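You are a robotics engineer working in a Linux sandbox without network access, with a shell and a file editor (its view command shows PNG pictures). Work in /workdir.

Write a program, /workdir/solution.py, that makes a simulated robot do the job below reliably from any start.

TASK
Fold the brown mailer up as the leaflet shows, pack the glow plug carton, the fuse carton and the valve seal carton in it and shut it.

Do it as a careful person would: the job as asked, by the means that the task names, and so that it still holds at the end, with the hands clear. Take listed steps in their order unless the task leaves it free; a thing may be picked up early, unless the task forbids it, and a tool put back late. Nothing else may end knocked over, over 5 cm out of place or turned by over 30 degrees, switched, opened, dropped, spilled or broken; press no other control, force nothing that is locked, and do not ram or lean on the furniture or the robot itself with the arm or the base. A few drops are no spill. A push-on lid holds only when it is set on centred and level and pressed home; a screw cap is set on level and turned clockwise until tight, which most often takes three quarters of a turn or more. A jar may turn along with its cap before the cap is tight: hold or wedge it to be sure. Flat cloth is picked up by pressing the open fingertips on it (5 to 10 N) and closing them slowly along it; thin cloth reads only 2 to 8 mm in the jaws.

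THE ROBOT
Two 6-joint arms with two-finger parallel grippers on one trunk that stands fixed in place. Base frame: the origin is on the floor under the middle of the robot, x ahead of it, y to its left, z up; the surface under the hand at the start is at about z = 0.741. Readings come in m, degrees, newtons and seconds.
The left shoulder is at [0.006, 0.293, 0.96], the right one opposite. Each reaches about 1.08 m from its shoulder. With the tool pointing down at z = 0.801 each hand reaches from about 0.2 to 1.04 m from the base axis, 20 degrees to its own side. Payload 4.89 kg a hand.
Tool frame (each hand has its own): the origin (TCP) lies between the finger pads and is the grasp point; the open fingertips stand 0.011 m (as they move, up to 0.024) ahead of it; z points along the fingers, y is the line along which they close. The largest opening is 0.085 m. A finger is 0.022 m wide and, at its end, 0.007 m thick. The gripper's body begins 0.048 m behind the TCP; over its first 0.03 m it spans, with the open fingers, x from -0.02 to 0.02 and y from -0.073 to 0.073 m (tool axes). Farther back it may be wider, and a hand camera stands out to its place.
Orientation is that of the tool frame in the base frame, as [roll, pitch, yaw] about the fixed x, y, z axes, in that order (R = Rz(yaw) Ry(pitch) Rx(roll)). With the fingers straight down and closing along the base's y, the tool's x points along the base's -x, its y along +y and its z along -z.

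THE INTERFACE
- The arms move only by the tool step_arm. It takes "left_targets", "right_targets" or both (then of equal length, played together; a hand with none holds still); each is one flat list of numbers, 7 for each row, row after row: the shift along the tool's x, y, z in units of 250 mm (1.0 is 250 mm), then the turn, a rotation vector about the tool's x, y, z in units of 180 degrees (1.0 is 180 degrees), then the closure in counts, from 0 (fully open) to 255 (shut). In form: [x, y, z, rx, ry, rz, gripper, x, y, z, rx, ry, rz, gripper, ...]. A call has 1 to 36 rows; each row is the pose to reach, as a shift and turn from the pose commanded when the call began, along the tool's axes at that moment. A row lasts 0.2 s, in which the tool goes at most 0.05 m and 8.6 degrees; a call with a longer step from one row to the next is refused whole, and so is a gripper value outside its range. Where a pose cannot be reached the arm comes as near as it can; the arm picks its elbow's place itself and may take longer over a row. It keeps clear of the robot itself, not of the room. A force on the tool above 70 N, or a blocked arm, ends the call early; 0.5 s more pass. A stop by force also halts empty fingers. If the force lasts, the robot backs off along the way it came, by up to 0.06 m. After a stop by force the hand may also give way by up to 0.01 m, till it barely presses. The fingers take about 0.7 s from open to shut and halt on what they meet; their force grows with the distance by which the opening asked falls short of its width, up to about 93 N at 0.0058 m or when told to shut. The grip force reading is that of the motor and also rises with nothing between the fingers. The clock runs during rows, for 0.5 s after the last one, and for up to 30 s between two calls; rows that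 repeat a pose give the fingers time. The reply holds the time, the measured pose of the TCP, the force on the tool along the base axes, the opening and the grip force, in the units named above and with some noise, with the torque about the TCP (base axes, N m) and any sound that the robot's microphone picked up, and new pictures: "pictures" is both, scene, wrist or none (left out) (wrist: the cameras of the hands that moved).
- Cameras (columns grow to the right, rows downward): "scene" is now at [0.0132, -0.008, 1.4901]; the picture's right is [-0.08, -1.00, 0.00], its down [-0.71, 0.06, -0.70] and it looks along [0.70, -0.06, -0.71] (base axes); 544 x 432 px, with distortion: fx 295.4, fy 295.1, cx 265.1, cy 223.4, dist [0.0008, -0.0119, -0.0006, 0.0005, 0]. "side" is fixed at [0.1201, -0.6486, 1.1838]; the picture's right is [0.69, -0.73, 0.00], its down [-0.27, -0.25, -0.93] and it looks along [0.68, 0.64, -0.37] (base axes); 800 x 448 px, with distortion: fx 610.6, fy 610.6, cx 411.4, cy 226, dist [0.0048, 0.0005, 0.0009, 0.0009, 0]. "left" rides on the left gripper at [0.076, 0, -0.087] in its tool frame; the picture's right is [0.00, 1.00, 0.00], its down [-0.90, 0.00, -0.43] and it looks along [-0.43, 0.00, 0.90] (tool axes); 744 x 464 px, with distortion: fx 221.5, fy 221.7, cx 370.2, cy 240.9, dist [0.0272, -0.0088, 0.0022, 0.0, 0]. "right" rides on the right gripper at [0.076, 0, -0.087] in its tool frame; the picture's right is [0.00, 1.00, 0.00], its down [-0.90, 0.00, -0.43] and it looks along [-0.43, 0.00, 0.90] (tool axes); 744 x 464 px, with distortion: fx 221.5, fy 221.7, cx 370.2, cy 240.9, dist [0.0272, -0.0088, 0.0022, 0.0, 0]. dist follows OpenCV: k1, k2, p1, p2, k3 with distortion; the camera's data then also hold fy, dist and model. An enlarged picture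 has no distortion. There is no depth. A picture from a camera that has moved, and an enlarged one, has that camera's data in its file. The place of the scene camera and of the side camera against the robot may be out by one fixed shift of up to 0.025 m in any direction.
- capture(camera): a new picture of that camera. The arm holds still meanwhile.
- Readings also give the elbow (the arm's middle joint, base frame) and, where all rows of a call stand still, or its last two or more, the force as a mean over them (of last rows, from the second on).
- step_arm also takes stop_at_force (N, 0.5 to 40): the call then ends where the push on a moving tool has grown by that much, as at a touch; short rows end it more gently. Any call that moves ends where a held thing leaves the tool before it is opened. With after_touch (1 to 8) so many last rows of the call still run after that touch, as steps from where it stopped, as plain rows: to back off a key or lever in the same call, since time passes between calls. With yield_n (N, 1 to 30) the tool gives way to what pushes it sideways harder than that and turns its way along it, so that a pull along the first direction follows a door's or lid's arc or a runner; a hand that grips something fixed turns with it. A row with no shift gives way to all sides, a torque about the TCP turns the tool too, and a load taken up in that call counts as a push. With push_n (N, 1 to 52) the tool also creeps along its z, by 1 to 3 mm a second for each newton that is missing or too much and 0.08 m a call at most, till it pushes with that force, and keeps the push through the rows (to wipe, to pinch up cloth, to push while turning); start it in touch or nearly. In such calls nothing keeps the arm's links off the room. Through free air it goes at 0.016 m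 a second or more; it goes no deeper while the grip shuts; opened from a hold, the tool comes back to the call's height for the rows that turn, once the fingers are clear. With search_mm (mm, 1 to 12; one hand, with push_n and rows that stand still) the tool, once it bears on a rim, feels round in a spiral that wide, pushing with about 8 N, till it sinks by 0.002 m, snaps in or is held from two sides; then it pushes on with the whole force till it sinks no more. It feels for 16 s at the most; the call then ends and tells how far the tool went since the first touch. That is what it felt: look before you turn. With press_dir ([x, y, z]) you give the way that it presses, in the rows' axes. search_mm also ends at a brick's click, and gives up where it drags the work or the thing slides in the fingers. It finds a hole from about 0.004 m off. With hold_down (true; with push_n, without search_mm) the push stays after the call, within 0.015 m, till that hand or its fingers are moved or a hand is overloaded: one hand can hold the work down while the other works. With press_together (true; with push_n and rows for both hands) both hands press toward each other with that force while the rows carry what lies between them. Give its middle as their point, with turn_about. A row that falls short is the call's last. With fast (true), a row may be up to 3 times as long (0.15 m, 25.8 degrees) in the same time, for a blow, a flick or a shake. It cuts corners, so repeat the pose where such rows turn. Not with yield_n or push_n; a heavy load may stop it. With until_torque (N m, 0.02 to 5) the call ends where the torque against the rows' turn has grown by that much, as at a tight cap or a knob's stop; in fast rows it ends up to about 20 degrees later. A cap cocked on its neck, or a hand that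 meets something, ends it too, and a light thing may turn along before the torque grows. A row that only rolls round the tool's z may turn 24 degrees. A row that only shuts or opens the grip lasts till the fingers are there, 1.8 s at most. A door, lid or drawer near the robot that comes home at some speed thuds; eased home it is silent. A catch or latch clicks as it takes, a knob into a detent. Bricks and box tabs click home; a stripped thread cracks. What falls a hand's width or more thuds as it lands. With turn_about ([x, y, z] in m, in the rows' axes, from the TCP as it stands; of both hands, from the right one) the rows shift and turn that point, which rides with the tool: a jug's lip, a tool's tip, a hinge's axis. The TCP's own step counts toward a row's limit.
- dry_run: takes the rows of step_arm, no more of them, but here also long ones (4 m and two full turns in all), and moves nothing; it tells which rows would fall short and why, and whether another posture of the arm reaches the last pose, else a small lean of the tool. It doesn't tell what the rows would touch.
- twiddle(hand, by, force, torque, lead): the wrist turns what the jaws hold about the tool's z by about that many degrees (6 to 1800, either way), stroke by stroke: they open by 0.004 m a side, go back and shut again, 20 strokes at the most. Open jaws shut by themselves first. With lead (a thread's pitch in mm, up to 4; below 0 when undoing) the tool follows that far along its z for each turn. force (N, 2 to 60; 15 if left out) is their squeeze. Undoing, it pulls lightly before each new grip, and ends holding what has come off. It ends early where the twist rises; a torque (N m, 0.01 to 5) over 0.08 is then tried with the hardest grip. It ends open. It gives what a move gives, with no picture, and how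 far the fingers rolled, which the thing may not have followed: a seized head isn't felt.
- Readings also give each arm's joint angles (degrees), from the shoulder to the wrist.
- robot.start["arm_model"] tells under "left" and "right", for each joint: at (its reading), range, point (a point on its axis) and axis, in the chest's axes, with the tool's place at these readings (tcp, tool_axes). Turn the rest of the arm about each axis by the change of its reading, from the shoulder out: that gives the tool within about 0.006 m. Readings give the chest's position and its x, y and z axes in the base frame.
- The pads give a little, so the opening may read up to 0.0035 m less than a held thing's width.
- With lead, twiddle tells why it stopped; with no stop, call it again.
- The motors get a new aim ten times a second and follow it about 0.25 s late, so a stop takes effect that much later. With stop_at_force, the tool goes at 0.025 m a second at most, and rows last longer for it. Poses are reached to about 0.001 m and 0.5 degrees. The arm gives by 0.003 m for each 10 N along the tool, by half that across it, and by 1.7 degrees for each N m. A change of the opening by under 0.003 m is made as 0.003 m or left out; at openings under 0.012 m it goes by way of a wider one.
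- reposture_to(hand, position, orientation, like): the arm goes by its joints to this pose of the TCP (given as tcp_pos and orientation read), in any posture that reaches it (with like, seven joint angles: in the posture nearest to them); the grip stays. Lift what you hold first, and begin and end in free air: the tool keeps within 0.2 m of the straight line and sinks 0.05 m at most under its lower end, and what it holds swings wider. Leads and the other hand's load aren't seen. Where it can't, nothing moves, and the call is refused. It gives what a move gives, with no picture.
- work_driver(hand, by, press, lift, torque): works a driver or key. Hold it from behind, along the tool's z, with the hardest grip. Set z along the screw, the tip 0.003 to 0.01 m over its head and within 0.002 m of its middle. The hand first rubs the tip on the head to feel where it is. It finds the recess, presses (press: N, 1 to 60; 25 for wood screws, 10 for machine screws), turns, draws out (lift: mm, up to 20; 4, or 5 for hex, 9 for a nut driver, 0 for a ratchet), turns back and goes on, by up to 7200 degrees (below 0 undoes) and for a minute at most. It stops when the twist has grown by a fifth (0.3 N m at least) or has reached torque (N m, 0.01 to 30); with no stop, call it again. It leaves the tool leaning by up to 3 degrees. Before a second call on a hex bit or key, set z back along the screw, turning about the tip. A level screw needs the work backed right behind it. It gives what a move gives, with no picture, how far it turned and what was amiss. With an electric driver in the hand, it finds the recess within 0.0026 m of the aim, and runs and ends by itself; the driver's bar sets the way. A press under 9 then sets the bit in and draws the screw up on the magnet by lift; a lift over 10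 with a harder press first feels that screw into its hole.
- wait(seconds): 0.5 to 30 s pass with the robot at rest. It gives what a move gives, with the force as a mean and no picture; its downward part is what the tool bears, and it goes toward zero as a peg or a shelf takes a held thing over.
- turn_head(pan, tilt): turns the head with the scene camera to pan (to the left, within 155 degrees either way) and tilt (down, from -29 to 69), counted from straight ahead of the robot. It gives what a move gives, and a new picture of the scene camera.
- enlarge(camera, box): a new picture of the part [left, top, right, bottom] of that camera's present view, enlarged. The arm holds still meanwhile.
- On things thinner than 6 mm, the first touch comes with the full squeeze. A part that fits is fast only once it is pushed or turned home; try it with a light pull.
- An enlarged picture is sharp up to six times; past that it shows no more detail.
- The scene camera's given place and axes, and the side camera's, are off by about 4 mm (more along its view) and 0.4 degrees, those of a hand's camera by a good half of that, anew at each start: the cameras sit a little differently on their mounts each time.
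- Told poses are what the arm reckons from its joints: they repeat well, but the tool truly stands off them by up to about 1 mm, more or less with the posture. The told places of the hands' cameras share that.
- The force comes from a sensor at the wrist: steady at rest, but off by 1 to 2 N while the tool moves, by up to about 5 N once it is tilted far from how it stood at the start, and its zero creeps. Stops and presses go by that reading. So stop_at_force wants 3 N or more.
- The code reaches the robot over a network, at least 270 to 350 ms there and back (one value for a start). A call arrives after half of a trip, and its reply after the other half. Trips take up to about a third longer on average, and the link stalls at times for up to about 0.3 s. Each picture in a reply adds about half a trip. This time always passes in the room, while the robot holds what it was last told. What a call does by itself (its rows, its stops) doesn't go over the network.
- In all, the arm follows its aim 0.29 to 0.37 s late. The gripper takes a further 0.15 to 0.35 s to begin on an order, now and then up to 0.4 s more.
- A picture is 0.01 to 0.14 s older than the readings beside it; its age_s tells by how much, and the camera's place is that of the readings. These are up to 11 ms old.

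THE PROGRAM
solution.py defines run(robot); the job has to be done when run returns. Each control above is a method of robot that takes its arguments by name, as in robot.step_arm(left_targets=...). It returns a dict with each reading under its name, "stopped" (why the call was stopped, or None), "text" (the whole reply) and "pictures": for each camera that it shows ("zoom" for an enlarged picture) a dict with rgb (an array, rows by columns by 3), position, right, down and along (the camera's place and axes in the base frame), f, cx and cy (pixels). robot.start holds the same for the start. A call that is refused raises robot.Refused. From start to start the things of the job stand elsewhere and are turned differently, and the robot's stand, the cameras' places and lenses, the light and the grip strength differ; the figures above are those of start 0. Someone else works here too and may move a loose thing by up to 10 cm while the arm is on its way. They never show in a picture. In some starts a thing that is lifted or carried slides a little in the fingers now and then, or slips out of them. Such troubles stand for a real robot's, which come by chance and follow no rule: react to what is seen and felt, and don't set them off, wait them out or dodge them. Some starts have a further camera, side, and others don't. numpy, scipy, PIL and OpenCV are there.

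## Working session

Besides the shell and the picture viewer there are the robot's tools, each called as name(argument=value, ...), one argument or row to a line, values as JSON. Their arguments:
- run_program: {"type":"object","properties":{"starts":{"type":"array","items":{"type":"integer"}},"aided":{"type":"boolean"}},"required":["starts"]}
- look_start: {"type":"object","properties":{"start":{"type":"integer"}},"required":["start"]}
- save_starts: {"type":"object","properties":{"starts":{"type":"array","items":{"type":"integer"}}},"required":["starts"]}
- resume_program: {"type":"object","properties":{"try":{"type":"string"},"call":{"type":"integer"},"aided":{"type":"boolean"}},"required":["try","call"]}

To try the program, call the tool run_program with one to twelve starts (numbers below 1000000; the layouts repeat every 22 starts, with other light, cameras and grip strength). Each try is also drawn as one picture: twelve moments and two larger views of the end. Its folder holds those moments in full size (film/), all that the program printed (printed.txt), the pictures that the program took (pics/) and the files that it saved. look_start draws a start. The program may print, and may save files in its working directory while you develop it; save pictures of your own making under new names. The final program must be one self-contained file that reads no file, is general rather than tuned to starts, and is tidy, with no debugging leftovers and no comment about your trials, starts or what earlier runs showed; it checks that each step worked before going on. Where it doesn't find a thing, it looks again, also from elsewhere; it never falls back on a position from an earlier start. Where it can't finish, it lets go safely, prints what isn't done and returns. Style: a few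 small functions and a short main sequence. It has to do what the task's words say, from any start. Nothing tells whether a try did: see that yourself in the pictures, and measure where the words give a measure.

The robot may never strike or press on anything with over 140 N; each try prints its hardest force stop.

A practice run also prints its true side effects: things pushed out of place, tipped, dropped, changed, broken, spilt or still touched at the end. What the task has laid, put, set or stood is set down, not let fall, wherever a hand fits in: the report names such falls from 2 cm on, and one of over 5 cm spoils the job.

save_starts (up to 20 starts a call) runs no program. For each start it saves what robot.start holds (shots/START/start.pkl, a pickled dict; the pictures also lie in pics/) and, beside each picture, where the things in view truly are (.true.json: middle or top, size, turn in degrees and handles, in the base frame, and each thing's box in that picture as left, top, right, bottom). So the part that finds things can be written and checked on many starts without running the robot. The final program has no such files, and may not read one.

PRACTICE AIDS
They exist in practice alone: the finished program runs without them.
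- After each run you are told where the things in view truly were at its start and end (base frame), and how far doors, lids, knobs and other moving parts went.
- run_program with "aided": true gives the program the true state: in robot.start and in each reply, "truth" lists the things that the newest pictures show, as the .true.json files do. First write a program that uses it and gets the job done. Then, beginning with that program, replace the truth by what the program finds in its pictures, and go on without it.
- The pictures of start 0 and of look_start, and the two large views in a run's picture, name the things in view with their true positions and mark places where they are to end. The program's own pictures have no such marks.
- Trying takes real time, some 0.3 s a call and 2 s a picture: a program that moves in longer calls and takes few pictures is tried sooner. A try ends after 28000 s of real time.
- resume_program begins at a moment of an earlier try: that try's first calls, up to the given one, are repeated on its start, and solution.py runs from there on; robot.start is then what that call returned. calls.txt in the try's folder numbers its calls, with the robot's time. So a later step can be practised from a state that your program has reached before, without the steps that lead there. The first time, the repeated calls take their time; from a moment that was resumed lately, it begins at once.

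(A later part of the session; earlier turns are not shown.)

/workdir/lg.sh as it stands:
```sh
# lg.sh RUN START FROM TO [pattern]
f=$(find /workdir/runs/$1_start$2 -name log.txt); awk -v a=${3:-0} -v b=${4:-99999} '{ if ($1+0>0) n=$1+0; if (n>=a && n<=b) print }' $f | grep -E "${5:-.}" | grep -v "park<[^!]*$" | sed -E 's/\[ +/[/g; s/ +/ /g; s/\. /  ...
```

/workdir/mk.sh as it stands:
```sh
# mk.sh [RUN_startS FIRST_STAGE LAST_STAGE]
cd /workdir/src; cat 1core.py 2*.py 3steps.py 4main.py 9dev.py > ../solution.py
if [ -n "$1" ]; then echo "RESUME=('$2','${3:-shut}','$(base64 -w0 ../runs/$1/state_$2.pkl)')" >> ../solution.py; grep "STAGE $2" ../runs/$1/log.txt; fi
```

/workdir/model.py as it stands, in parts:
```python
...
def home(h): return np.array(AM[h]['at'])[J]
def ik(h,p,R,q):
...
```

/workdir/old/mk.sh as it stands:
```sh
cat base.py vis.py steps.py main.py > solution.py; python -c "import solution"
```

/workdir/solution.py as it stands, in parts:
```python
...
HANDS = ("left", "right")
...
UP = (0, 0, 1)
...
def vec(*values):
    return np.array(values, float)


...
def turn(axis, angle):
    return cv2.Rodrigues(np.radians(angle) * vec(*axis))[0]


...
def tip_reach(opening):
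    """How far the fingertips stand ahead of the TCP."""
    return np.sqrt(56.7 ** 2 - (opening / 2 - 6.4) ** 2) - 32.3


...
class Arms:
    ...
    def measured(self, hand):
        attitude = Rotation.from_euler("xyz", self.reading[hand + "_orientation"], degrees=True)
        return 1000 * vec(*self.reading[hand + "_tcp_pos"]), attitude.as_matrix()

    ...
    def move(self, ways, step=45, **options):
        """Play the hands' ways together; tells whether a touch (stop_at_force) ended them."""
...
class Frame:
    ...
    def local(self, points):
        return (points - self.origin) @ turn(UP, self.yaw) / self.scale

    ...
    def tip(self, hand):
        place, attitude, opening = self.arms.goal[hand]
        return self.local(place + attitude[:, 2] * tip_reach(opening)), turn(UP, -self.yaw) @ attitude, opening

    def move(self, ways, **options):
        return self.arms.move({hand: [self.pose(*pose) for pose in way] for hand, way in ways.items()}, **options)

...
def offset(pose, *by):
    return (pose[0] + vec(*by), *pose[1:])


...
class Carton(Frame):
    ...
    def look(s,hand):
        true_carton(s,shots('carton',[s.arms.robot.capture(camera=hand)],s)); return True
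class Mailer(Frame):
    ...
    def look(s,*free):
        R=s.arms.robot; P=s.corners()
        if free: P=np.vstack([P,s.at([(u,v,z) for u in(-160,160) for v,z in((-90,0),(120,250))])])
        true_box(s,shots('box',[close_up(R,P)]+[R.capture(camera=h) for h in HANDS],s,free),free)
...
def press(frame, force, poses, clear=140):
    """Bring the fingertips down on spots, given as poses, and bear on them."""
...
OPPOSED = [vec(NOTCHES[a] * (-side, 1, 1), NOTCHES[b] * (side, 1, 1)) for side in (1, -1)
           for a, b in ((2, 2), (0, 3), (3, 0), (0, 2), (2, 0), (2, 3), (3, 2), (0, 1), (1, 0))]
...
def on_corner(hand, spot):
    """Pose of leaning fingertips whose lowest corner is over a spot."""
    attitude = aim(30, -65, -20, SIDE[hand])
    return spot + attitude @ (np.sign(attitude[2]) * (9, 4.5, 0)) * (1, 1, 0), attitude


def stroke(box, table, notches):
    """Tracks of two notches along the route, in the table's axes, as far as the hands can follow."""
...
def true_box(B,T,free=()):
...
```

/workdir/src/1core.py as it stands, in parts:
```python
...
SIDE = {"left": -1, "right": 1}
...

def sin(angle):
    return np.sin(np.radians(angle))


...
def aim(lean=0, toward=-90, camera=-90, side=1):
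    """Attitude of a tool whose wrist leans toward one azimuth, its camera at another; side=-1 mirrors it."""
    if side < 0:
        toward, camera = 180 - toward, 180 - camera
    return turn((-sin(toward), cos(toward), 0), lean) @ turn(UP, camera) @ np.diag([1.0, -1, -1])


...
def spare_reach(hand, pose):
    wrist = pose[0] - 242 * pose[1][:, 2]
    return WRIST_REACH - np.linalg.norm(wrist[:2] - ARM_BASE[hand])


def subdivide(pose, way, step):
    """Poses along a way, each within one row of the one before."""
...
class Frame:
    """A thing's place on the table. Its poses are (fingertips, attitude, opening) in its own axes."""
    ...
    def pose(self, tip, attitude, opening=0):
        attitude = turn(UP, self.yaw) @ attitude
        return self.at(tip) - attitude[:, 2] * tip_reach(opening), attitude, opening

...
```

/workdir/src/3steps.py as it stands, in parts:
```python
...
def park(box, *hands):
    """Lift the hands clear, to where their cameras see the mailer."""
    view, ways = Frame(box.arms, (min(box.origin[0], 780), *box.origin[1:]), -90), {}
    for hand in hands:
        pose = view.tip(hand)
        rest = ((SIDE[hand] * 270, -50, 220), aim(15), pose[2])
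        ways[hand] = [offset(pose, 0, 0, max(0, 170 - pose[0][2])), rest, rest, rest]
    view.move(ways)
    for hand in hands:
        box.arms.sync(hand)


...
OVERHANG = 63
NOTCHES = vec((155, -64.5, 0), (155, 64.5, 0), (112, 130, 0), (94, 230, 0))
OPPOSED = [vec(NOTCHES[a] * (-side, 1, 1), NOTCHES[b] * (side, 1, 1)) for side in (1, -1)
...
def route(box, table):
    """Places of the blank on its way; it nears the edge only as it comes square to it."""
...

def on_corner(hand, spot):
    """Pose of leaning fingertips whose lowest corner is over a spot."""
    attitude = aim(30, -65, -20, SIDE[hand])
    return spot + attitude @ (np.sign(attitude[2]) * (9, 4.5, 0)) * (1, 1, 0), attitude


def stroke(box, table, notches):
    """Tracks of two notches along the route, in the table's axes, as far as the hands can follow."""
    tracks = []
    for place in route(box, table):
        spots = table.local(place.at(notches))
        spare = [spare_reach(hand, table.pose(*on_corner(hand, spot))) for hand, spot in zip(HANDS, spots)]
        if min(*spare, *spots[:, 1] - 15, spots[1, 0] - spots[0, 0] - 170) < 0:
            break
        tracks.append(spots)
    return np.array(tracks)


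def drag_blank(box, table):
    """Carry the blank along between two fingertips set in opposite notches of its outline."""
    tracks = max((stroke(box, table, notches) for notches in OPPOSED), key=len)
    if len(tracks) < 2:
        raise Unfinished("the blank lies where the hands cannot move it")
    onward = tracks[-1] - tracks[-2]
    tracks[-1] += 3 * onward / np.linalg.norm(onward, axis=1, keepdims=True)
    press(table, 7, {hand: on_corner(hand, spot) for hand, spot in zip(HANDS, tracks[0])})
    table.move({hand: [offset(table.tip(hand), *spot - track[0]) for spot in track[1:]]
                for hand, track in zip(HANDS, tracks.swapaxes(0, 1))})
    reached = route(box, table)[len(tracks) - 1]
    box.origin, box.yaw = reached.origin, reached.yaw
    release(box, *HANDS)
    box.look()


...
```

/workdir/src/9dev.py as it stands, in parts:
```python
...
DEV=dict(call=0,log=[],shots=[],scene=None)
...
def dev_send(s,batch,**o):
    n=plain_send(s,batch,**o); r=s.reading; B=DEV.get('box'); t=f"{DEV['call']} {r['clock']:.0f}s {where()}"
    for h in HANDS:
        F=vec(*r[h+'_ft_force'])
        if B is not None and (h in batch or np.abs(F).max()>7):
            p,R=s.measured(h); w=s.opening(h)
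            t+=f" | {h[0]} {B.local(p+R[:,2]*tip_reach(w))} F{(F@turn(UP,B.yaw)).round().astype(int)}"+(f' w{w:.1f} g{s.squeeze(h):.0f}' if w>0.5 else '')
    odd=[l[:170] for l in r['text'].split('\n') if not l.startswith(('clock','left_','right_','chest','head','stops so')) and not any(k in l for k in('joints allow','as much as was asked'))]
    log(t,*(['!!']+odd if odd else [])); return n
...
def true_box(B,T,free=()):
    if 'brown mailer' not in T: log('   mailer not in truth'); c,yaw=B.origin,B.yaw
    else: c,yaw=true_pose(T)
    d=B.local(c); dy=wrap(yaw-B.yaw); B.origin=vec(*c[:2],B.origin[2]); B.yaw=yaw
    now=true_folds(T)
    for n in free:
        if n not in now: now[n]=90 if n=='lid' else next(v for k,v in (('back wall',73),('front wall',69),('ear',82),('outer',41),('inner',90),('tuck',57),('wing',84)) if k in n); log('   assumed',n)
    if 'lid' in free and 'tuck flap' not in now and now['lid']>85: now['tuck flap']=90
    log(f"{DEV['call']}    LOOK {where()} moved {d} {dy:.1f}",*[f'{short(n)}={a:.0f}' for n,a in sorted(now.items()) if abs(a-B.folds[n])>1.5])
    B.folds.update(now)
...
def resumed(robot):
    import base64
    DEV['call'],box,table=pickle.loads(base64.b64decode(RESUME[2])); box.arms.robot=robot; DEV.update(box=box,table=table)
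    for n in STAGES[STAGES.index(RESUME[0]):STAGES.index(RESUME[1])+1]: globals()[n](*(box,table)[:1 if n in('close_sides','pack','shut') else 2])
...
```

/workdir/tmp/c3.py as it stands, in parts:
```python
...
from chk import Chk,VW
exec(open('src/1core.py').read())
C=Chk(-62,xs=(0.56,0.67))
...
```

View /workdir/runs/037_start14/film.png

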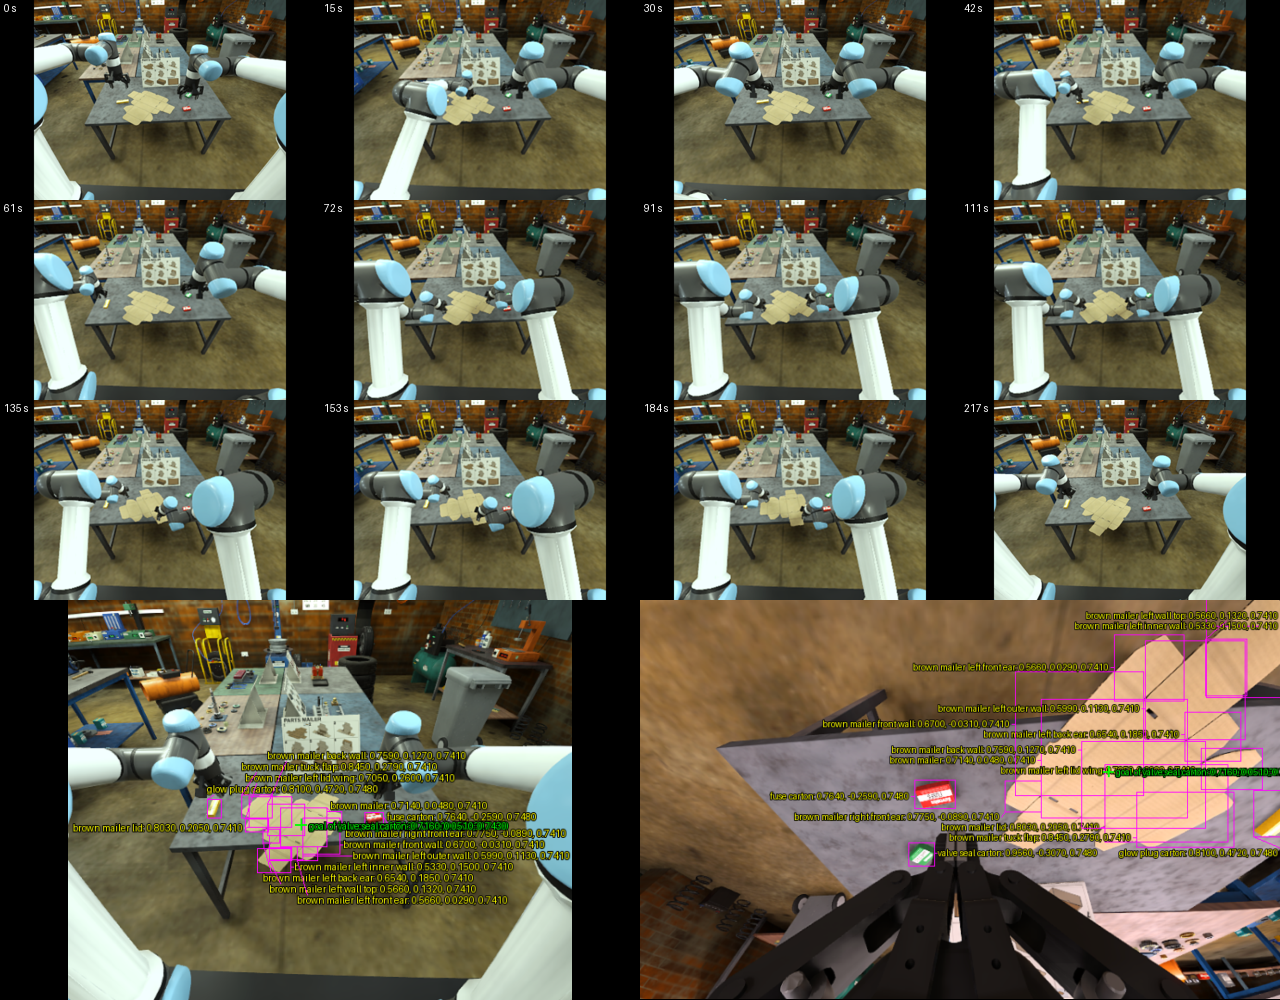

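```bash
cd /workdir && sh lg.sh 037 0 20 41 "." 190; sh lg.sh 037 21 0 100 "drag|LOOK" 190 | grep -v "release\|press<"; sh lg.sh 037 14 84 130 "drag|LOOK" 190 | grep -v "release\|press<"; grep "table felt\|edge" runs/037*/log.txt | grep -v lay_at; cat model.py | head -80
```

```text
20 LOOK true_box<look_for_cartons moved [0 0 1.6] 0.0
 carton valve seal [155.7 272.1 0.6] -21 [47 58 16] tilt 0
 carton fuse [236.2 132.3 0.6] 107 [45 70 15] tilt 0
 carton glow plug [-255.2 -364.8 0.6] 76 [32 112 17] tilt 0
edge (np.float32(0.5668649), np.float64(578.0), np.float64(0.056000000000000216))
20 ==== STAGE clear_way
20 ==== STAGE raise_walls
21 34s press<drag_blank | l [-153.9 -56 18 ] F[1 -1 1] | r [85.2 230.3 17.9] F[0 -1 0]
22 36s press<drag_blank | l [-153.8 -55.8 5.2] F[0 -1 2] | r [84.9 230.4 5.9] F[-1 0 2]
23 37s bear<press | l [-153.8 -55.8 5.2] F[0 -1 6] | r [84.9 230.5 5.7] F[0 -1 5]
24 39s bear<press | r [84.9 230.4 5.7] F[0 -2 7]
25 45s drag_blank<lay_at_edge | l [-30.4 -293.6 5.6] F[0 -1 8] | r [-31.1 85 5.7] F[2 4 8]
26 47s release<drag_blank | l [-149.3 -61.8 32.5] F[0 -1 0] | r [83.7 233.5 30.7] F[-1 0 -1]
30 LOOK true_box<drag_blank moved [-5.8 1.1 1.6] -1.7
31 56s press<drag_blank | l [-104.9 137.2 18.9] F[0 0 1] | r [105.8 136.1 17.7] F[-1 -1 0]
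32 58s press<drag_blank | l [-104.9 136.9 5.6] F[0 -1 0] | r [105.7 136.3 5.8] F[0 0 3]
33 60s bear<press | l [-104.9 136.8 5.5] F[0 -1 4] | r [105.7 136.2 5.7] F[0 -1 6]
34 61s bear<press | l [-104.9 136.7 5.5] F[-1 -1 5]
35 62s bear<press | l [-104.9 136.7 5.5] F[0 -2 7]
36 69s drag_blank<lay_at_edge | l [-113 115 5.5] F[2 3 7] | r [95.7 132.3 5.5] F[3 1 5]
37 71s release<drag_blank | l [-105.7 133.3 31 ] F[0 -1 0] | r [103.1 135.3 32.6] F[-1 -1 -1]
41 LOOK true_box<drag_blank moved [3.4 1.1 1.6] -0.3
4 LOOK true_box<survey moved [759 -90 746] -64.4
14 LOOK true_box<survey moved [0 0 1.1] 0.2
21 LOOK true_box<look_for_cartons moved [0 0 1.1] 0.0
40 LOOK true_box<look_for_cartons moved [0 0 1.1] 0.0
59 LOOK true_box<look_for_cartons moved [0 0 1.1] 0.0
65 122s drag_blank<lay_at_edge | l [-97.6 126.9 5.2] F[-3 3 6] | r [92.8 34.9 5.5] F[2 2 7]
70 LOOK true_box<drag_blank moved [2 1 2.1] 1.1
89 LOOK true_box<fold_back_wall moved [3 -1.1 1.1] 2.7 bw=72 fw=2 lbe=-3
85 151s drag_blank<lay_at_edge | l [158.2 173.2 7.6] F[-5 6 9] | r [-191.1 29.6 7.3] F[2 -5 10]
90 LOOK true_box<drag_blank moved [26.4 -5.1 2 ] 18.3
95 169s drag_blank<lay_at_edge | l [143.1 193.5 5.9] F[-4 5 7] | r [-181.7 -1.5 7.2] F[2 -5 9]
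100 LOOK true_box<drag_blank moved [15.1 -5.7 2 ] 10.1
105 186s drag_blank<lay_at_edge | l [125.5 208 5.6] F[-4 4 6] | r [-168.1 -28.2 7.3] F[2 -5 8]
110 LOOK true_box<drag_blank moved [4.1 -0.4 2 ] 4.4
116 209s drag_blank<lay_at_edge | l [114.8 130.7 7.2] F[-2 7 10] | r [-158.6 -130.2 5.3] F[4 0 8]
121 LOOK true_box<drag_blank moved [9.8 18.6 2 ] 49.8
runs/037_start0/log.txt:table felt 740.4 true 741.0
runs/037_start0/log.txt:edge (np.float32(0.5668649), np.float64(578.0), np.float64(0.056000000000000216))
runs/037_start14/log.txt:table felt 739.0 true 739.0
runs/037_start14/log.txt:edge (np.float32(0.42442313), np.float64(627.0), np.float64(-0.0799999999999999))
runs/037_start21/log.txt:table felt 744.9 true 745.0
runs/037_start21/log.txt:edge (np.float32(0.42096415), np.float64(632.0), np.float64(1.6653345369377348e-16))
"""offline model: kinematics, gripper outline, blank panels (mm)"""
import numpy as np, cv2, pickle
from scipy.spatial.transform import Rotation as Rot
S=pickle.load(open('/workdir/shots/6/start.pkl','rb')); AM=S['arm_model']; CH=np.array([0,0,0.96])
J=[0,1,3,4,5,6]
def fk(h,q):
    m=AM[h]; R=np.eye(3); t=np.zeros(3); pts=[]; axs=[]
    for k,j in enumerate(J):
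        a=np.array(m['axis'][j]); a=a/np.linalg.norm(a); p=np.array(m['point'][j])
        pts.append(R@p+t+CH); axs.append(R@a)
        Q=Rot.from_rotvec(a*np.radians(q[k]-m['at'][j])).as_matrix()
        t=t+R@(p-Q@p); R=R@Q
    return R@np.array(m['tcp'])+t+CH, R@np.array(m['tool_axes']).T, np.array(pts), np.array(axs)
def home(h): return np.array(AM[h]['at'])[J]
def ik(h,p,R,q):
    q=np.array(q,float); rg=np.array(AM[h]['range'])[J]
    for i in range(40):
        p0,R0,pts,axs=fk(h,q); e=np.r_[p-p0,0.3*Rot.from_matrix(R@R0.T).as_rotvec()]
        if np.linalg.norm(e)<2e-4: break
        Jm=np.vstack([np.cross(axs,p0-pts).T,0.3*axs.T])
        d=np.degrees(Jm.T@np.linalg.solve(Jm@Jm.T+1e-5*np.eye(6),e)); d*=min(1,12/np.abs(d).max())
        q=np.clip(q+d,rg[:,0],rg[:,1])
    return q,np.linalg.norm(e)*1000
def boxpts(lo,hi,d=4):
    ax=[np.linspace(a,b,max(2,int(abs(b-a)/d)+1)) for a,b in zip(lo,hi)]
    G=np.stack(np.meshgrid(*ax,indexing='ij'),-1); m=np.ones(G.shape[:3],bool); m[1:-1,1:-1,1:-1]=False
    return G[m]
def link(a,b,r,x):
    n=int(np.linalg.norm(np.subtract(a,b))/4)+2; c=np.linspace(a,b,n); an=np.arange(0,6.28,0.7)
    c=(c[:,None]+r*np.stack([np.cos(an),np.sin(an)],-1)).reshape(-1,2)
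    return np.vstack([np.c_[np.full(len(c),xx),c] for xx in np.linspace(-x,x,5)])
def tipz(w): return -81+56.7*np.cos(np.arcsin((w/2+6.8-13.2)/56.7))+48.7
def gripper(w):
    out={}; f=w/2; tz=tipz(w); A=(f+6.8,tz-48.7); B=(A[0]+17,A[1]-6.5)
    s=(f+6.8-13.2)/56.7; C=(np.interp(w,[0,35,85],[55,62,63.5]),np.interp(w,[0,35,85],[-65,-75,-91]))
    for sg,n in((1,'+'),(-1,'-')):
        M=np.array([1,sg,1])
        out['pad'+n]=boxpts((-11,f,tz-37.5),(11,f+6.5,tz),2)*M
        out['sup'+n]=boxpts((-7.5,f+6.5,tz-42),(7.5,f+12.5,tz-6),3)*M
        out['link'+n]=np.vstack([link((13.2,-81),A,6,19.5),link(A,B,6,13.5),link(B,C,6.5,13.5)])*M
    out['palm']=np.vstack([boxpts((-15,-15,-50),(15,15,-65),5),boxpts((-20,-32,-65),(20,32,-75),5),boxpts((-30,-42,-75),(30,42,-105),6)])
    an=np.arange(0,6.28,0.2)
    out['body']=np.vstack([np.c_[r*np.cos(an),r*np.sin(an),np.full(len(an),z)] for z,r in [(z,38) for z in range(-105,-150,-8)]+[(z,40) for z in range(-150,-250,-10)]])
    out['cam']=np.vstack([boxpts((63,-13,-82),(95,13,-116),5),boxpts((38,-6,-110),(65,6,-128),5)])
    out['block']=boxpts((-62,-15,-84),(-30,15,-122),5)
    return out
def rect(u0,u1,v0,v1): return [(u0,v0),(u1,v0),(u1,v1),(u0,v1)]
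PAN={'base':(None,None,None,rect(-98,98,-56.5,56.5)),
 'fw':('base',(0,-56.5),(-1,0),rect(-96,96,-125.2,-56.5)),'bw':('base',(0,56.5),(1,0),rect(-96,96,56.5,125.2)),
 'l':('bw',(0,125.2),(1,0),rect(-88,88,125.2,235.2)),'tf':('l',(0,235.2),(1,0),[(-83,235.2),(83,235.2),(83,280),(77,291),(63,297),(-63,297),(-77,291),(-83,280)])}
for s,n in((1,'r'),(-1,'l')):
    m=lambda P,t=1:[(s*a,t*b) for a,b in P]
    ear=[(94.9,60),(149,60),(149,108.5),(124,123),(94.9,124.5)]
    PAN[n+'fe']=('fw',(s*94.9,0),(0,-s),m(ear,-1)); PAN[n+'be']=('bw',(s*94.9,0),(0,-s),m(ear))
    PAN[n+'ow']=('base',(s*98.3,0),(0,-s),m(rect(98.3,167.3,-58.5,58.5)))
    PAN[n+'wt']=(n+'ow',(s*167.3,0),(0,-s),m(rect(167.3,174,-54,54)))
    PAN[n+'iw']=(n+'wt',(s*174,0),(0,-s),m([(174,-52),(242,-52),(245.5,-40),(245.5,40),(242,52),(174,52)]))
    PAN[n+'lw']=('l',(s*87.2,0),(0,-s),m([(87.2,127),(112,136),(135,152),(149,172),(149,206),(87.2,226)]))
def frames(ang):
    F={}
    for n,(par,p,a,poly) in PAN.items():
        if par is None: F[n]=(np.eye(3),np.zeros(3)); continue
        R,t=F[par]; p=np.array([*p,1.5]); Q=Rot.from_rotvec(np.array([*a,0.])*np.radians(ang.get(n,0))).as_matrix()
        F[n]=(R@Q,t+R@(p-Q@p))
    return F
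def pdist(P,poly):
    """signed distance of points (panel frame) to the slab"""
    A=np.array(poly,float); B=np.roll(A,-1,0); E=B-A
    if np.sum(A[:,0]*B[:,1]-A[:,1]*B[:,0])<0: return pdist(P,poly[::-1])
    D=P[:,None,:2]-A; t=np.clip((D*E).sum(-1)/(E*E).sum(-1),0,1)
    d=np.linalg.norm(D-t[...,None]*E,axis=-1).min(1); ins=((E[:,0]*D[...,1]-E[:,1]*D[...,0])>=0).all(1)
    d=np.where(ins,-d,d); z=np.abs(P[:,2]-1.5)-1.5
    return np.where((d<0)&(z<0),np.maximum(d,z),np.hypot(np.maximum(d,0),np.maximum(z,0)))
def cloud(p,R,w): return {k:v@R.T+p for k,v in gripper(w).items()}
def clear(cl,ang,edge,lim=8):
    F=frames(ang); out={}; P=np.vstack(list(cl.values())); lab=np.concatenate([[k]*len(v) for k,v in cl.items()])
    for n,(R,t) in F.items():
        Q=(P-t)@R; near=np.abs(Q[:,2]-1.5)<lim+2
        if not near.any(): continue
        d=pdist(Q[near],PAN[n][3]); i=d.argmin()
```

```bash
cd /workdir && sh mk.sh 037_start14 raise_walls raise_walls && cat >> solution.py <<'E'
def raise_walls(box,table):
    R=box.arms.robot
    box.look()
    tracks = max((stroke(box, table, notches) for notches in OPPOSED), key=len)
    press(table, 7, {hand: on_corner(hand, spot) for hand, spot in zip(HANDS, tracks[0])})
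    y0=box.yaw
    for k in range(1,5):
        table.move({hand: [offset(table.tip(hand), *track[k] - track[k-1])] for hand, track in zip(HANDS, tracks.swapaxes(0, 1))})
        r=R.enlarge(camera='right',box=[300,190,450,290]); r=R.enlarge(camera='left',box=[300,190,450,290]); true_box(box,{t['name']:t for t in r['truth']})
        print(k,round(box.yaw-y0,1),[ (box.local(box.arms.measured(h)[0]+box.arms.measured(h)[1][:,2]*tip_reach(0)),vec(*box.arms.reading[h+'_ft_force'])@turn(UP,box.yaw)) for h in HANDS])
    print([box.tip(h)[1].round(2) for h in HANDS])
E
```

```text
41 ==== STAGE raise_walls
```

resume_program(
  try="runs/037_start14",
  call=51,
  aided=true,
)

```text
start 14: the program ran to its end; ended at 92 s after 5 calls; force stops 1, the hardest at 118 N; side effects: none; picture: runs/038_start14/film.png
truly, at the start (base frame, m): brown mailer middle [0.868, 0.075, 0.741], turned 60.0 degrees; glow plug carton middle [0.846, 0.332, 0.748], turned -77.0 degrees; brown mailer inside top [0.864, 0.077, 0.742], turned 60.0 degrees; fuse carton middle [0.764, -0.259, 0.748], turned -75.0 degrees; valve seal carton middle [0.956, -0.307, 0.748], turned -37.0 degrees; brown mailer tuck flap middle [0.637, 0.208, 0.741], turned to -0.0 degrees (shut 90.0, open 0.0); brown mailer lid middle [0.711, 0.166, 0.741], turned to -0.0 degrees (shut 90.0, open 0.0); brown mailer right lid wing middle [0.768, 0.263, 0.741], turned to 0.0 degrees (shut 90.0, open 0.0); brown mailer left inner wall middle [0.764, -0.105, 0.741], turned to 0.0 degrees (shut 90.0, open 0.0); brown mailer left lid wing middle [0.655, 0.068, 0.741], turned to 0.0 degrees (shut 90.0, open 0.0); brown mailer left wall top middle [0.782, -0.073, 0.741], turned to 0.0 degrees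 (shut 90.0, open 0.0); brown mailer back wall middle [0.789, 0.121, 0.741], turned to -0.0 degrees (shut 90.0, open 0.0); brown mailer left back ear middle [0.73, 0.016, 0.741], turned to 0.0 degrees (shut 90.0, open 0.0); brown mailer right back ear middle [0.85, 0.224, 0.741], turned to 0.0 degrees (shut 90.0, open 0.0); brown mailer left outer wall middle [0.801, -0.04, 0.741], turned to -0.0 degrees (shut 90.0, open 0.0); brown mailer left front ear middle [0.885, -0.073, 0.741], turned to -0.0 degrees (shut 90.0, open 0.0)
truly, at the end (base frame, m): brown mailer middle [0.858, 0.068, 0.741], turned 51.0 degrees; glow plug carton middle [0.81, 0.472, 0.748], turned 5.0 degrees; brown mailer inside top [0.855, 0.07, 0.743], turned 51.0 degrees; fuse carton middle [0.764, -0.259, 0.748], turned -75.0 degrees; valve seal carton middle [0.956, -0.307, 0.748], turned -37.0 degrees; brown mailer left front ear middle [0.853, -0.082, 0.741], turned to 0.0 degrees (shut 90.0, open 0.0); brown mailer front wall middle [0.929, 0.011, 0.741], turned to 0.0 degrees (shut 90.0, open 0.0); brown mailer right lid wing middle [0.788, 0.269, 0.741], turned to 0.0 degrees (shut 90.0, open 0.0); brown mailer left outer wall middle [0.775, -0.036, 0.741], turned to 0.0 degrees (shut 90.0, open 0.0); brown mailer left wall top middle [0.751, -0.065, 0.741], turned to -0.2 degrees (shut 90.0, open 0.0); brown mailer right back ear middle [0.863, 0.218, 0.741], turned to 0.0 degrees (shut 90.0, open 0.0); brown mailer left inner wall middle [0.728, -0.094, 0.741], turned to 0.1 degrees (shut 90.0, open 0.0); brown mailer right front ear middle [1.003, 0.106, 0.741], turned to 0.0 degrees (shut 90.0, open 0.0); brown mailer right inner wall middle [0.988, 0.23, 0.741], turned to 0.0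 degrees (shut 90.0, open 0.0); brown mailer right wall top middle [0.965, 0.201, 0.741], turned to 0.0 degrees (shut 90.0, open 0.0); brown mailer right outer wall middle [0.941, 0.172, 0.741], turned to 0.0 degrees (shut 90.0, open 0.0)
truly, parts that move: brown mailer tuck flap turns from 90 (shut) to 0 (open) degrees: -0 at the start, -0 to -0 on the way, 0 at the end; brown mailer lid turns from 90 (shut) to 0 (open) degrees: -0 at the start, -0 to -0 on the way, -0 at the end; brown mailer right lid wing turns from 90 (shut) to 0 (open) degrees: 0 at the start, 0 to 0 on the way, 0 at the end; brown mailer left inner wall turns from 90 (shut) to 0 (open) degrees: 0 at the start, 0 to 0.1 on the way, 0.1 at the end; brown mailer left lid wing turns from 90 (shut) to 0 (open) degrees: 0 at the start, 0 to 0 on the way, 0 at the end; brown mailer left wall top turns from 90 (shut) to 0 (open) degrees: 0 at the start, -0.2 to 0 on the way, -0.2 at the end; brown mailer back wall turns from 90 (shut) to 0 (open) degrees: -0 at the start, -0 to -0 on the way, 0 at the end; brown mailer left back ear turns from 90 (shut) to 0 (open) degrees: 0 at the start, 0 to 0 on the way, 0 at the end
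olution.py", line 329, in press
    frame.move({hand: [offset(pose, 0, 0, clear)] + [offset(pose, 0, 0, 12)] * 2
    ~~~~~~~~~~^^^^^^^^^^^^^^^^^^^^^^^^^^^^^^^^^^^^^^^^^^^^^^^^^^^^^^^^^^^^^^^^^^
                for hand, pose in poses.items()})
                ^^^^^^^^^^^^^^^^^^^^^^^^^^^^^^^^^
  File "solution.py", line 176, in move
    return self.arms.move({hand: [self.pose(*pose) for pose in way] for hand, way in ways.items()}, **options)
           ~~~~~~~~~~~~~~^^^^^^^^^^^^^^^^^^^^^^^^^^^^^^^^^^^^^^^^^^^^^^^^^^^^^^^^^^^^^^^^^^^^^^^^^^^^^^^^^^^^^
  File "solution.py", line 140, in move
    raise Unfinished("a hand met something in its way")
sol.Unfinished: a hand met something in its way

None 46 fw=0 bw=0 l=-0 tf=0 lfe=0 lbe=0 low=0 lwt=-0 liw=0 llw=0 rfe=0 rbe=0 row=-0 rwt=0 riw=0 rlw=0
```

resume_program(
  try="runs/037_start14",
  call=41,
  aided=true,
)

```text
start 14: the program ran to its end; ended at 87 s after 20 calls; force stops 0; side effects: post box right dust is still touched; post box left roll is still touched; post box left inner is still touched; picture: runs/039_start14/film.png
truly, at the start (base frame, m): brown mailer middle [0.868, 0.075, 0.741], turned 60.0 degrees; glow plug carton middle [0.846, 0.332, 0.748], turned -77.0 degrees; brown mailer inside top [0.864, 0.077, 0.742], turned 60.0 degrees; fuse carton middle [0.764, -0.259, 0.748], turned -75.0 degrees; valve seal carton middle [0.956, -0.307, 0.748], turned -37.0 degrees; brown mailer tuck flap middle [0.637, 0.208, 0.741], turned to -0.0 degrees (shut 90.0, open 0.0); brown mailer lid middle [0.711, 0.166, 0.741], turned to -0.0 degrees (shut 90.0, open 0.0); brown mailer right lid wing middle [0.768, 0.263, 0.741], turned to 0.0 degrees (shut 90.0, open 0.0); brown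 mailer left inner wall middle [0.764, -0.105, 0.741], turned to 0.0 degrees (shut 90.0, open 0.0); brown mailer left lid wing middle [0.655, 0.068, 0.741], turned to 0.0 degrees (shut 90.0, open 0.0); brown mailer left wall top middle [0.782, -0.073, 0.741], turned to 0.0 degrees (shut 90.0, open 0.0); brown mailer back wall middle [0.789, 0.121, 0.741], turned to -0.0 degrees (shut 90.0, open 0.0); brown mailer left back ear middle [0.73, 0.016, 0.741], turned to 0.0 degrees (shut 90.0, open 0.0); brown mailer right back ear middle [0.85, 0.224, 0.741], turned to 0.0 degrees (shut 90.0, open 0.0); brown mailer left outer wall middle [0.801, -0.04, 0.741], turned to -0.0 degrees (shut 90.0, open 0.0); brown mailer left front ear middle [0.885, -0.073, 0.741], turned to -0.0 degrees (shut 90.0, open 0.0)
truly, at the end (base frame, m): brown mailer middle [0.86, 0.071, 0.741], turned 54.0 degrees; glow plug carton middle [0.81, 0.472, 0.748], turned 5.0 degrees; brown mailer inside top [0.857, 0.073, 0.743], turned 54.0 degrees; fuse carton middle [0.764, -0.259, 0.748], turned -75.0 degrees; valve seal carton middle [0.956, -0.307, 0.748], turned -37.0 degrees; brown mailer left wall top middle [0.761, -0.068, 0.741], turned to -0.1 degrees (shut 90.0, open 0.0); brown mailer left inner wall middle [0.739, -0.098, 0.741], turned to 0.1 degrees (shut 90.0, open 0.0); brown mailer right lid wing middle [0.779, 0.268, 0.741], turned to -0.0 degrees (shut 90.0, open 0.0); brown mailer left outer wall middle [0.783, -0.037, 0.741], turned to -0.0 degrees (shut 90.0, open 0.0); brown mailer left front ear middle [0.863, -0.079, 0.741], turned to 0.0 degrees (shut 90.0, open 0.0); brown mailer left back ear middle [0.717, 0.025, 0.741], turned to 0.0 degrees (shut 90.0, open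 0.0); brown mailer right back ear middle [0.857, 0.221, 0.741], turned to 0.0 degrees (shut 90.0, open 0.0); brown mailer lid middle [0.713, 0.176, 0.741], turned to -0.0 degrees (shut 90.0, open 0.0); brown mailer tuck flap middle [0.643, 0.226, 0.741], turned to 0.0 degrees (shut 90.0, open 0.0); brown mailer back wall middle [0.786, 0.124, 0.741], turned to 0.0 degrees (shut 90.0, open 0.0); brown mailer front wall middle [0.934, 0.018, 0.741], turned to 0.0 degrees (shut 90.0, open 0.0)
truly, parts that move: brown mailer tuck flap turns from 90 (shut) to 0 (open) degrees: -0 at the start, -0 to -0 on the way, 0 at the end; brown mailer lid turns from 90 (shut) to 0 (open) degrees: -0 at the start, -0 to -0 on the way, -0 at the end; brown mailer right lid wing turns from 90 (shut) to 0 (open) degrees: 0 at the start, 0 to 0 on the way, -0 at the end; brown mailer left inner wall turns from 90 (shut) to 0 (open) degrees: 0 at the start, 0 to 0.1 on the way, 0.1 at the end; brown mailer left lid wing turns from 90 (shut) to 0 (open) degrees: 0 at the start, 0 to 0 on the way, 0 at the end; brown mailer left wall top turns from 90 (shut) to 0 (open) degrees: 0 at the start, -0.1 to 0.3 on the way, -0.1 at the end; brown mailer back wall turns from 90 (shut) to 0 (open) degrees: -0 at the start, -0 to -0 on the way, 0 at the end; brown mailer left back ear turns from 90 (shut) to 0 (open) degrees: 0 at the start, 0 to 0 on the way, 0 at the end
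1 -1.9 [(array([103.8, 217.3,   5.7]), array([-3.9,  2.5,  5.2])), (array([-148.1,  -59.5,    6. ]), array([ 2.3, -3.9,  6. ]))]
2 -3.9 [(array([113.1, 214.5,   5.7]), array([-4. ,  3.4,  5.2])), (array([-151.7,  -48.2,    7.2]), array([ 2.6, -5.2,  8.8]))]
3 -4.3 [(array([126.7, 209.3,   5.9]), array([-3.3,  3.4,  4.7])), (array([-158.3,  -31.6,    7.5]), array([ 1.9, -5. ,  8.7]))]
4 -5.1 [(array([137.7, 205.7,   5.7]), array([-3.2,  3.3,  4.7])), (array([-164.9,  -14.3,    7.5]), array([ 1.8, -5.1,  9.3]))]
[array([[ 0.5,  0.8,  0.1],
       [ 0.8, -0.4, -0.5],
       [-0.3,  0.3, -0.9]]), array([[-0.8, -0.3,  0.5],
       [-0.4,  0.9, -0.2],
       [-0.3, -0.3, -0.9]])]
None 61 fw=0 bw=0 l=-0 tf=0 lfe=0 lbe=0 low=-0 lwt=-0 liw=0 llw=0 rfe=0 rbe=0 row=-0 rwt=0 riw=0 rlw=-0
```

```bash
cd /workdir && python - <<'E'
s=open('src/3steps.py').read()
s=s.replace("NOTCHES = vec((155, -64.5, 0), (155, 64.5, 0), (112, 130, 0), (94, 230, 0))","NOTCHES = vec((156.5, -66, 0), (156.5, 66, 0), (115, 131, 0), (95.5, 231.5, 0))")
a=s.index('def on_corner'); b=s.index('def stroke')
s=s[:a]+'''def chisel(hand, spot):
    """Pose of fingertips that stand on one edge, so that all their faces are too steep to climb the card."""
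    attitude = aim(42, -65, 115, SIDE[hand])
    return spot + attitude[:, 0] * (11, 11, 0), attitude


'''+s[b:]
s=s.replace('on_corner(','chisel(')
s=s.replace('''    onward = tracks[-1] - tracks[-2]
    tracks[-1] += 3 * onward / np.linalg.norm(onward, axis=1, keepdims=True)
    press(table, 7, {hand: chisel(hand, spot) for hand, spot in zip(HANDS, tracks[0])})
''','''    reached = route(box, table)[len(tracks) - 1]
    tracks = vec(tracks[0] + 9 * unit(tracks[0] - tracks[0, ::-1]), *tracks,
                 tracks[-1] + 2 * unit(tracks[-1] - tracks[-2]))
    press(table, 6, {hand: chisel(hand, spot) for hand, spot in zip(HANDS, tracks[0])})
''').replace('''    reached = route(box, table)[len(tracks) - 1]
    box.origin''','''    box.origin''')
open('src/3steps.py','w').write(s)
s=open('src/1core.py').read()
s=s.replace('''def sin(angle):''','''def unit(vectors):
    return vectors / (np.linalg.norm(vectors, axis=-1, keepdims=True) + 1e-9)


def sin(angle):''')
open('src/1core.py','w').write(s)
s=open('src/9dev.py').read()
s=s.replace("""    if 'lid' in free and""","""    for h in HANDS:
        if h+' inner wall' in free and now.get(h+' wall top',80)>60:
            for n,a in ((' outer wall',90),(' wall top',80),(' front ear',89.5),(' back ear',89.5)): now.setdefault(h+n,a)
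            if 'brown mailer '+h+' inner wall' not in T: now[h+' inner wall']=99
    if 'lid' in free and""")
s=s.replace("box.arms.robot=robot; DEV.update","box.arms.robot=robot; assert abs(robot.start.get('clock',0)-box.arms.reading['clock'])<8 or 'clock' not in robot.start; DEV.update")
open('src/9dev.py','w').write(s)
E
sh mk.sh; python - <<'E'
import sys; sys.path.insert(0,'/workdir')
import model as M, numpy as np
from solution import *
print(np.array(M.AM['left']['range']).tolist())
F=Frame(None,(620,0,740),-90)
for h in HANDS:
    for spot in((SIDE[h]*115,190,0),(-SIDE[h]*80,330,0),(SIDE[h]*250,30,0),(SIDE[h]*100,20,0)):
        q=M.home(h); p=F.pose((SIDE[h]*270,100,220),aim(15)); q,e=M.ik(h,p[0]/1000,p[1],q)
        for x in subdivide(p,[F.pose(*chisel(h,vec(*spot)))],40): q,e=M.ik(h,x[0]/1000,x[1],q)
        print(h,spot,q,round(e,1),round(spare_reach(h,x)))
E
```

```text
[[-170.0, 170.0], [-95.0, 112.0], [0.0, 0.0], [2.0, 164.0], [-66.0, 273.0], [-170.0, 170.0], [-175.0, 175.0]]
left (-115, 190, 0) [  9.3  54.5  94.1 189.5  79.6 168.2] 0.0 240
left (80, 330, 0) [ 21.1  78.2  38.4 158.6  87.4 175. ] 11.1 28
left (-250, 30, 0) [ -4.8  44.2 128.3 210.5  70.6 157. ] 0.0 433
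left (-100, 20, 0) [ 14.4  46.5 120.  208.   83.  172.1] 0.0 387
right (115, 190, 0) [  9.3  54.5  94.1 189.5  79.6 168.2] 0.0 240
right (-80, 330, 0) [ 21.1  78.2  38.4 158.6  87.4 175. ] 11.2 28
right (250, 30, 0) [ -4.7  44.2 128.3 210.5  70.6 157. ] 0.0 433
right (100, 20, 0) [ 14.5  46.5 120.  208.   83.  172.1] 0.0 387
```

```bash
cd /workdir && sed -i 's/aim(42, -65, 115, SIDE\[hand\])/aim(45, -40, 140, SIDE[hand])/' src/3steps.py; sh mk.sh; python - <<'E'
import sys; sys.path.insert(0,'/workdir')
import model as M, numpy as np
from solution import *
F=Frame(None,(620,0,740),-90)
for h in HANDS[:1]:
    for spot in((SIDE[h]*115,190,0),(-SIDE[h]*80,330,0),(SIDE[h]*250,30,0),(SIDE[h]*100,20,0),(-SIDE[h]*80,30,0),(SIDE[h]*300,400,0)):
        q=M.home(h); p=F.pose((SIDE[h]*270,100,220),aim(15)); q,e=M.ik(h,p[0]/1000,p[1],q)
        for x in subdivide(p,[F.pose(*chisel(h,vec(*spot)))],40): q,e=M.ik(h,x[0]/1000,x[1],q)
        print(h,spot,q,round(e,1),round(spare_reach(h,x)))
E
```

```text
left (-115, 190, 0) [  2.9  55.2  92.4 181.8  58.8 142.8] 0.0 224
left (80, 330, 0) [ 16.   79.   37.9 156.5  66.7 154.5] 0.0 26
left (-250, 30, 0) [-12.6  43.  126.  193.7  51.1 126.3] 0.0 405
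left (-100, 20, 0) [  5.8  46.7 120.1 202.4  60.5 145.5] 0.0 382
left (80, 30, 0) [ 24.4  53.  101.7 196.8  72.2 161.3] 0.0 284
left (-300, 400, 0) [-10.4  73.1  47.5 147.   52.1 128.8] 0.0 36
```

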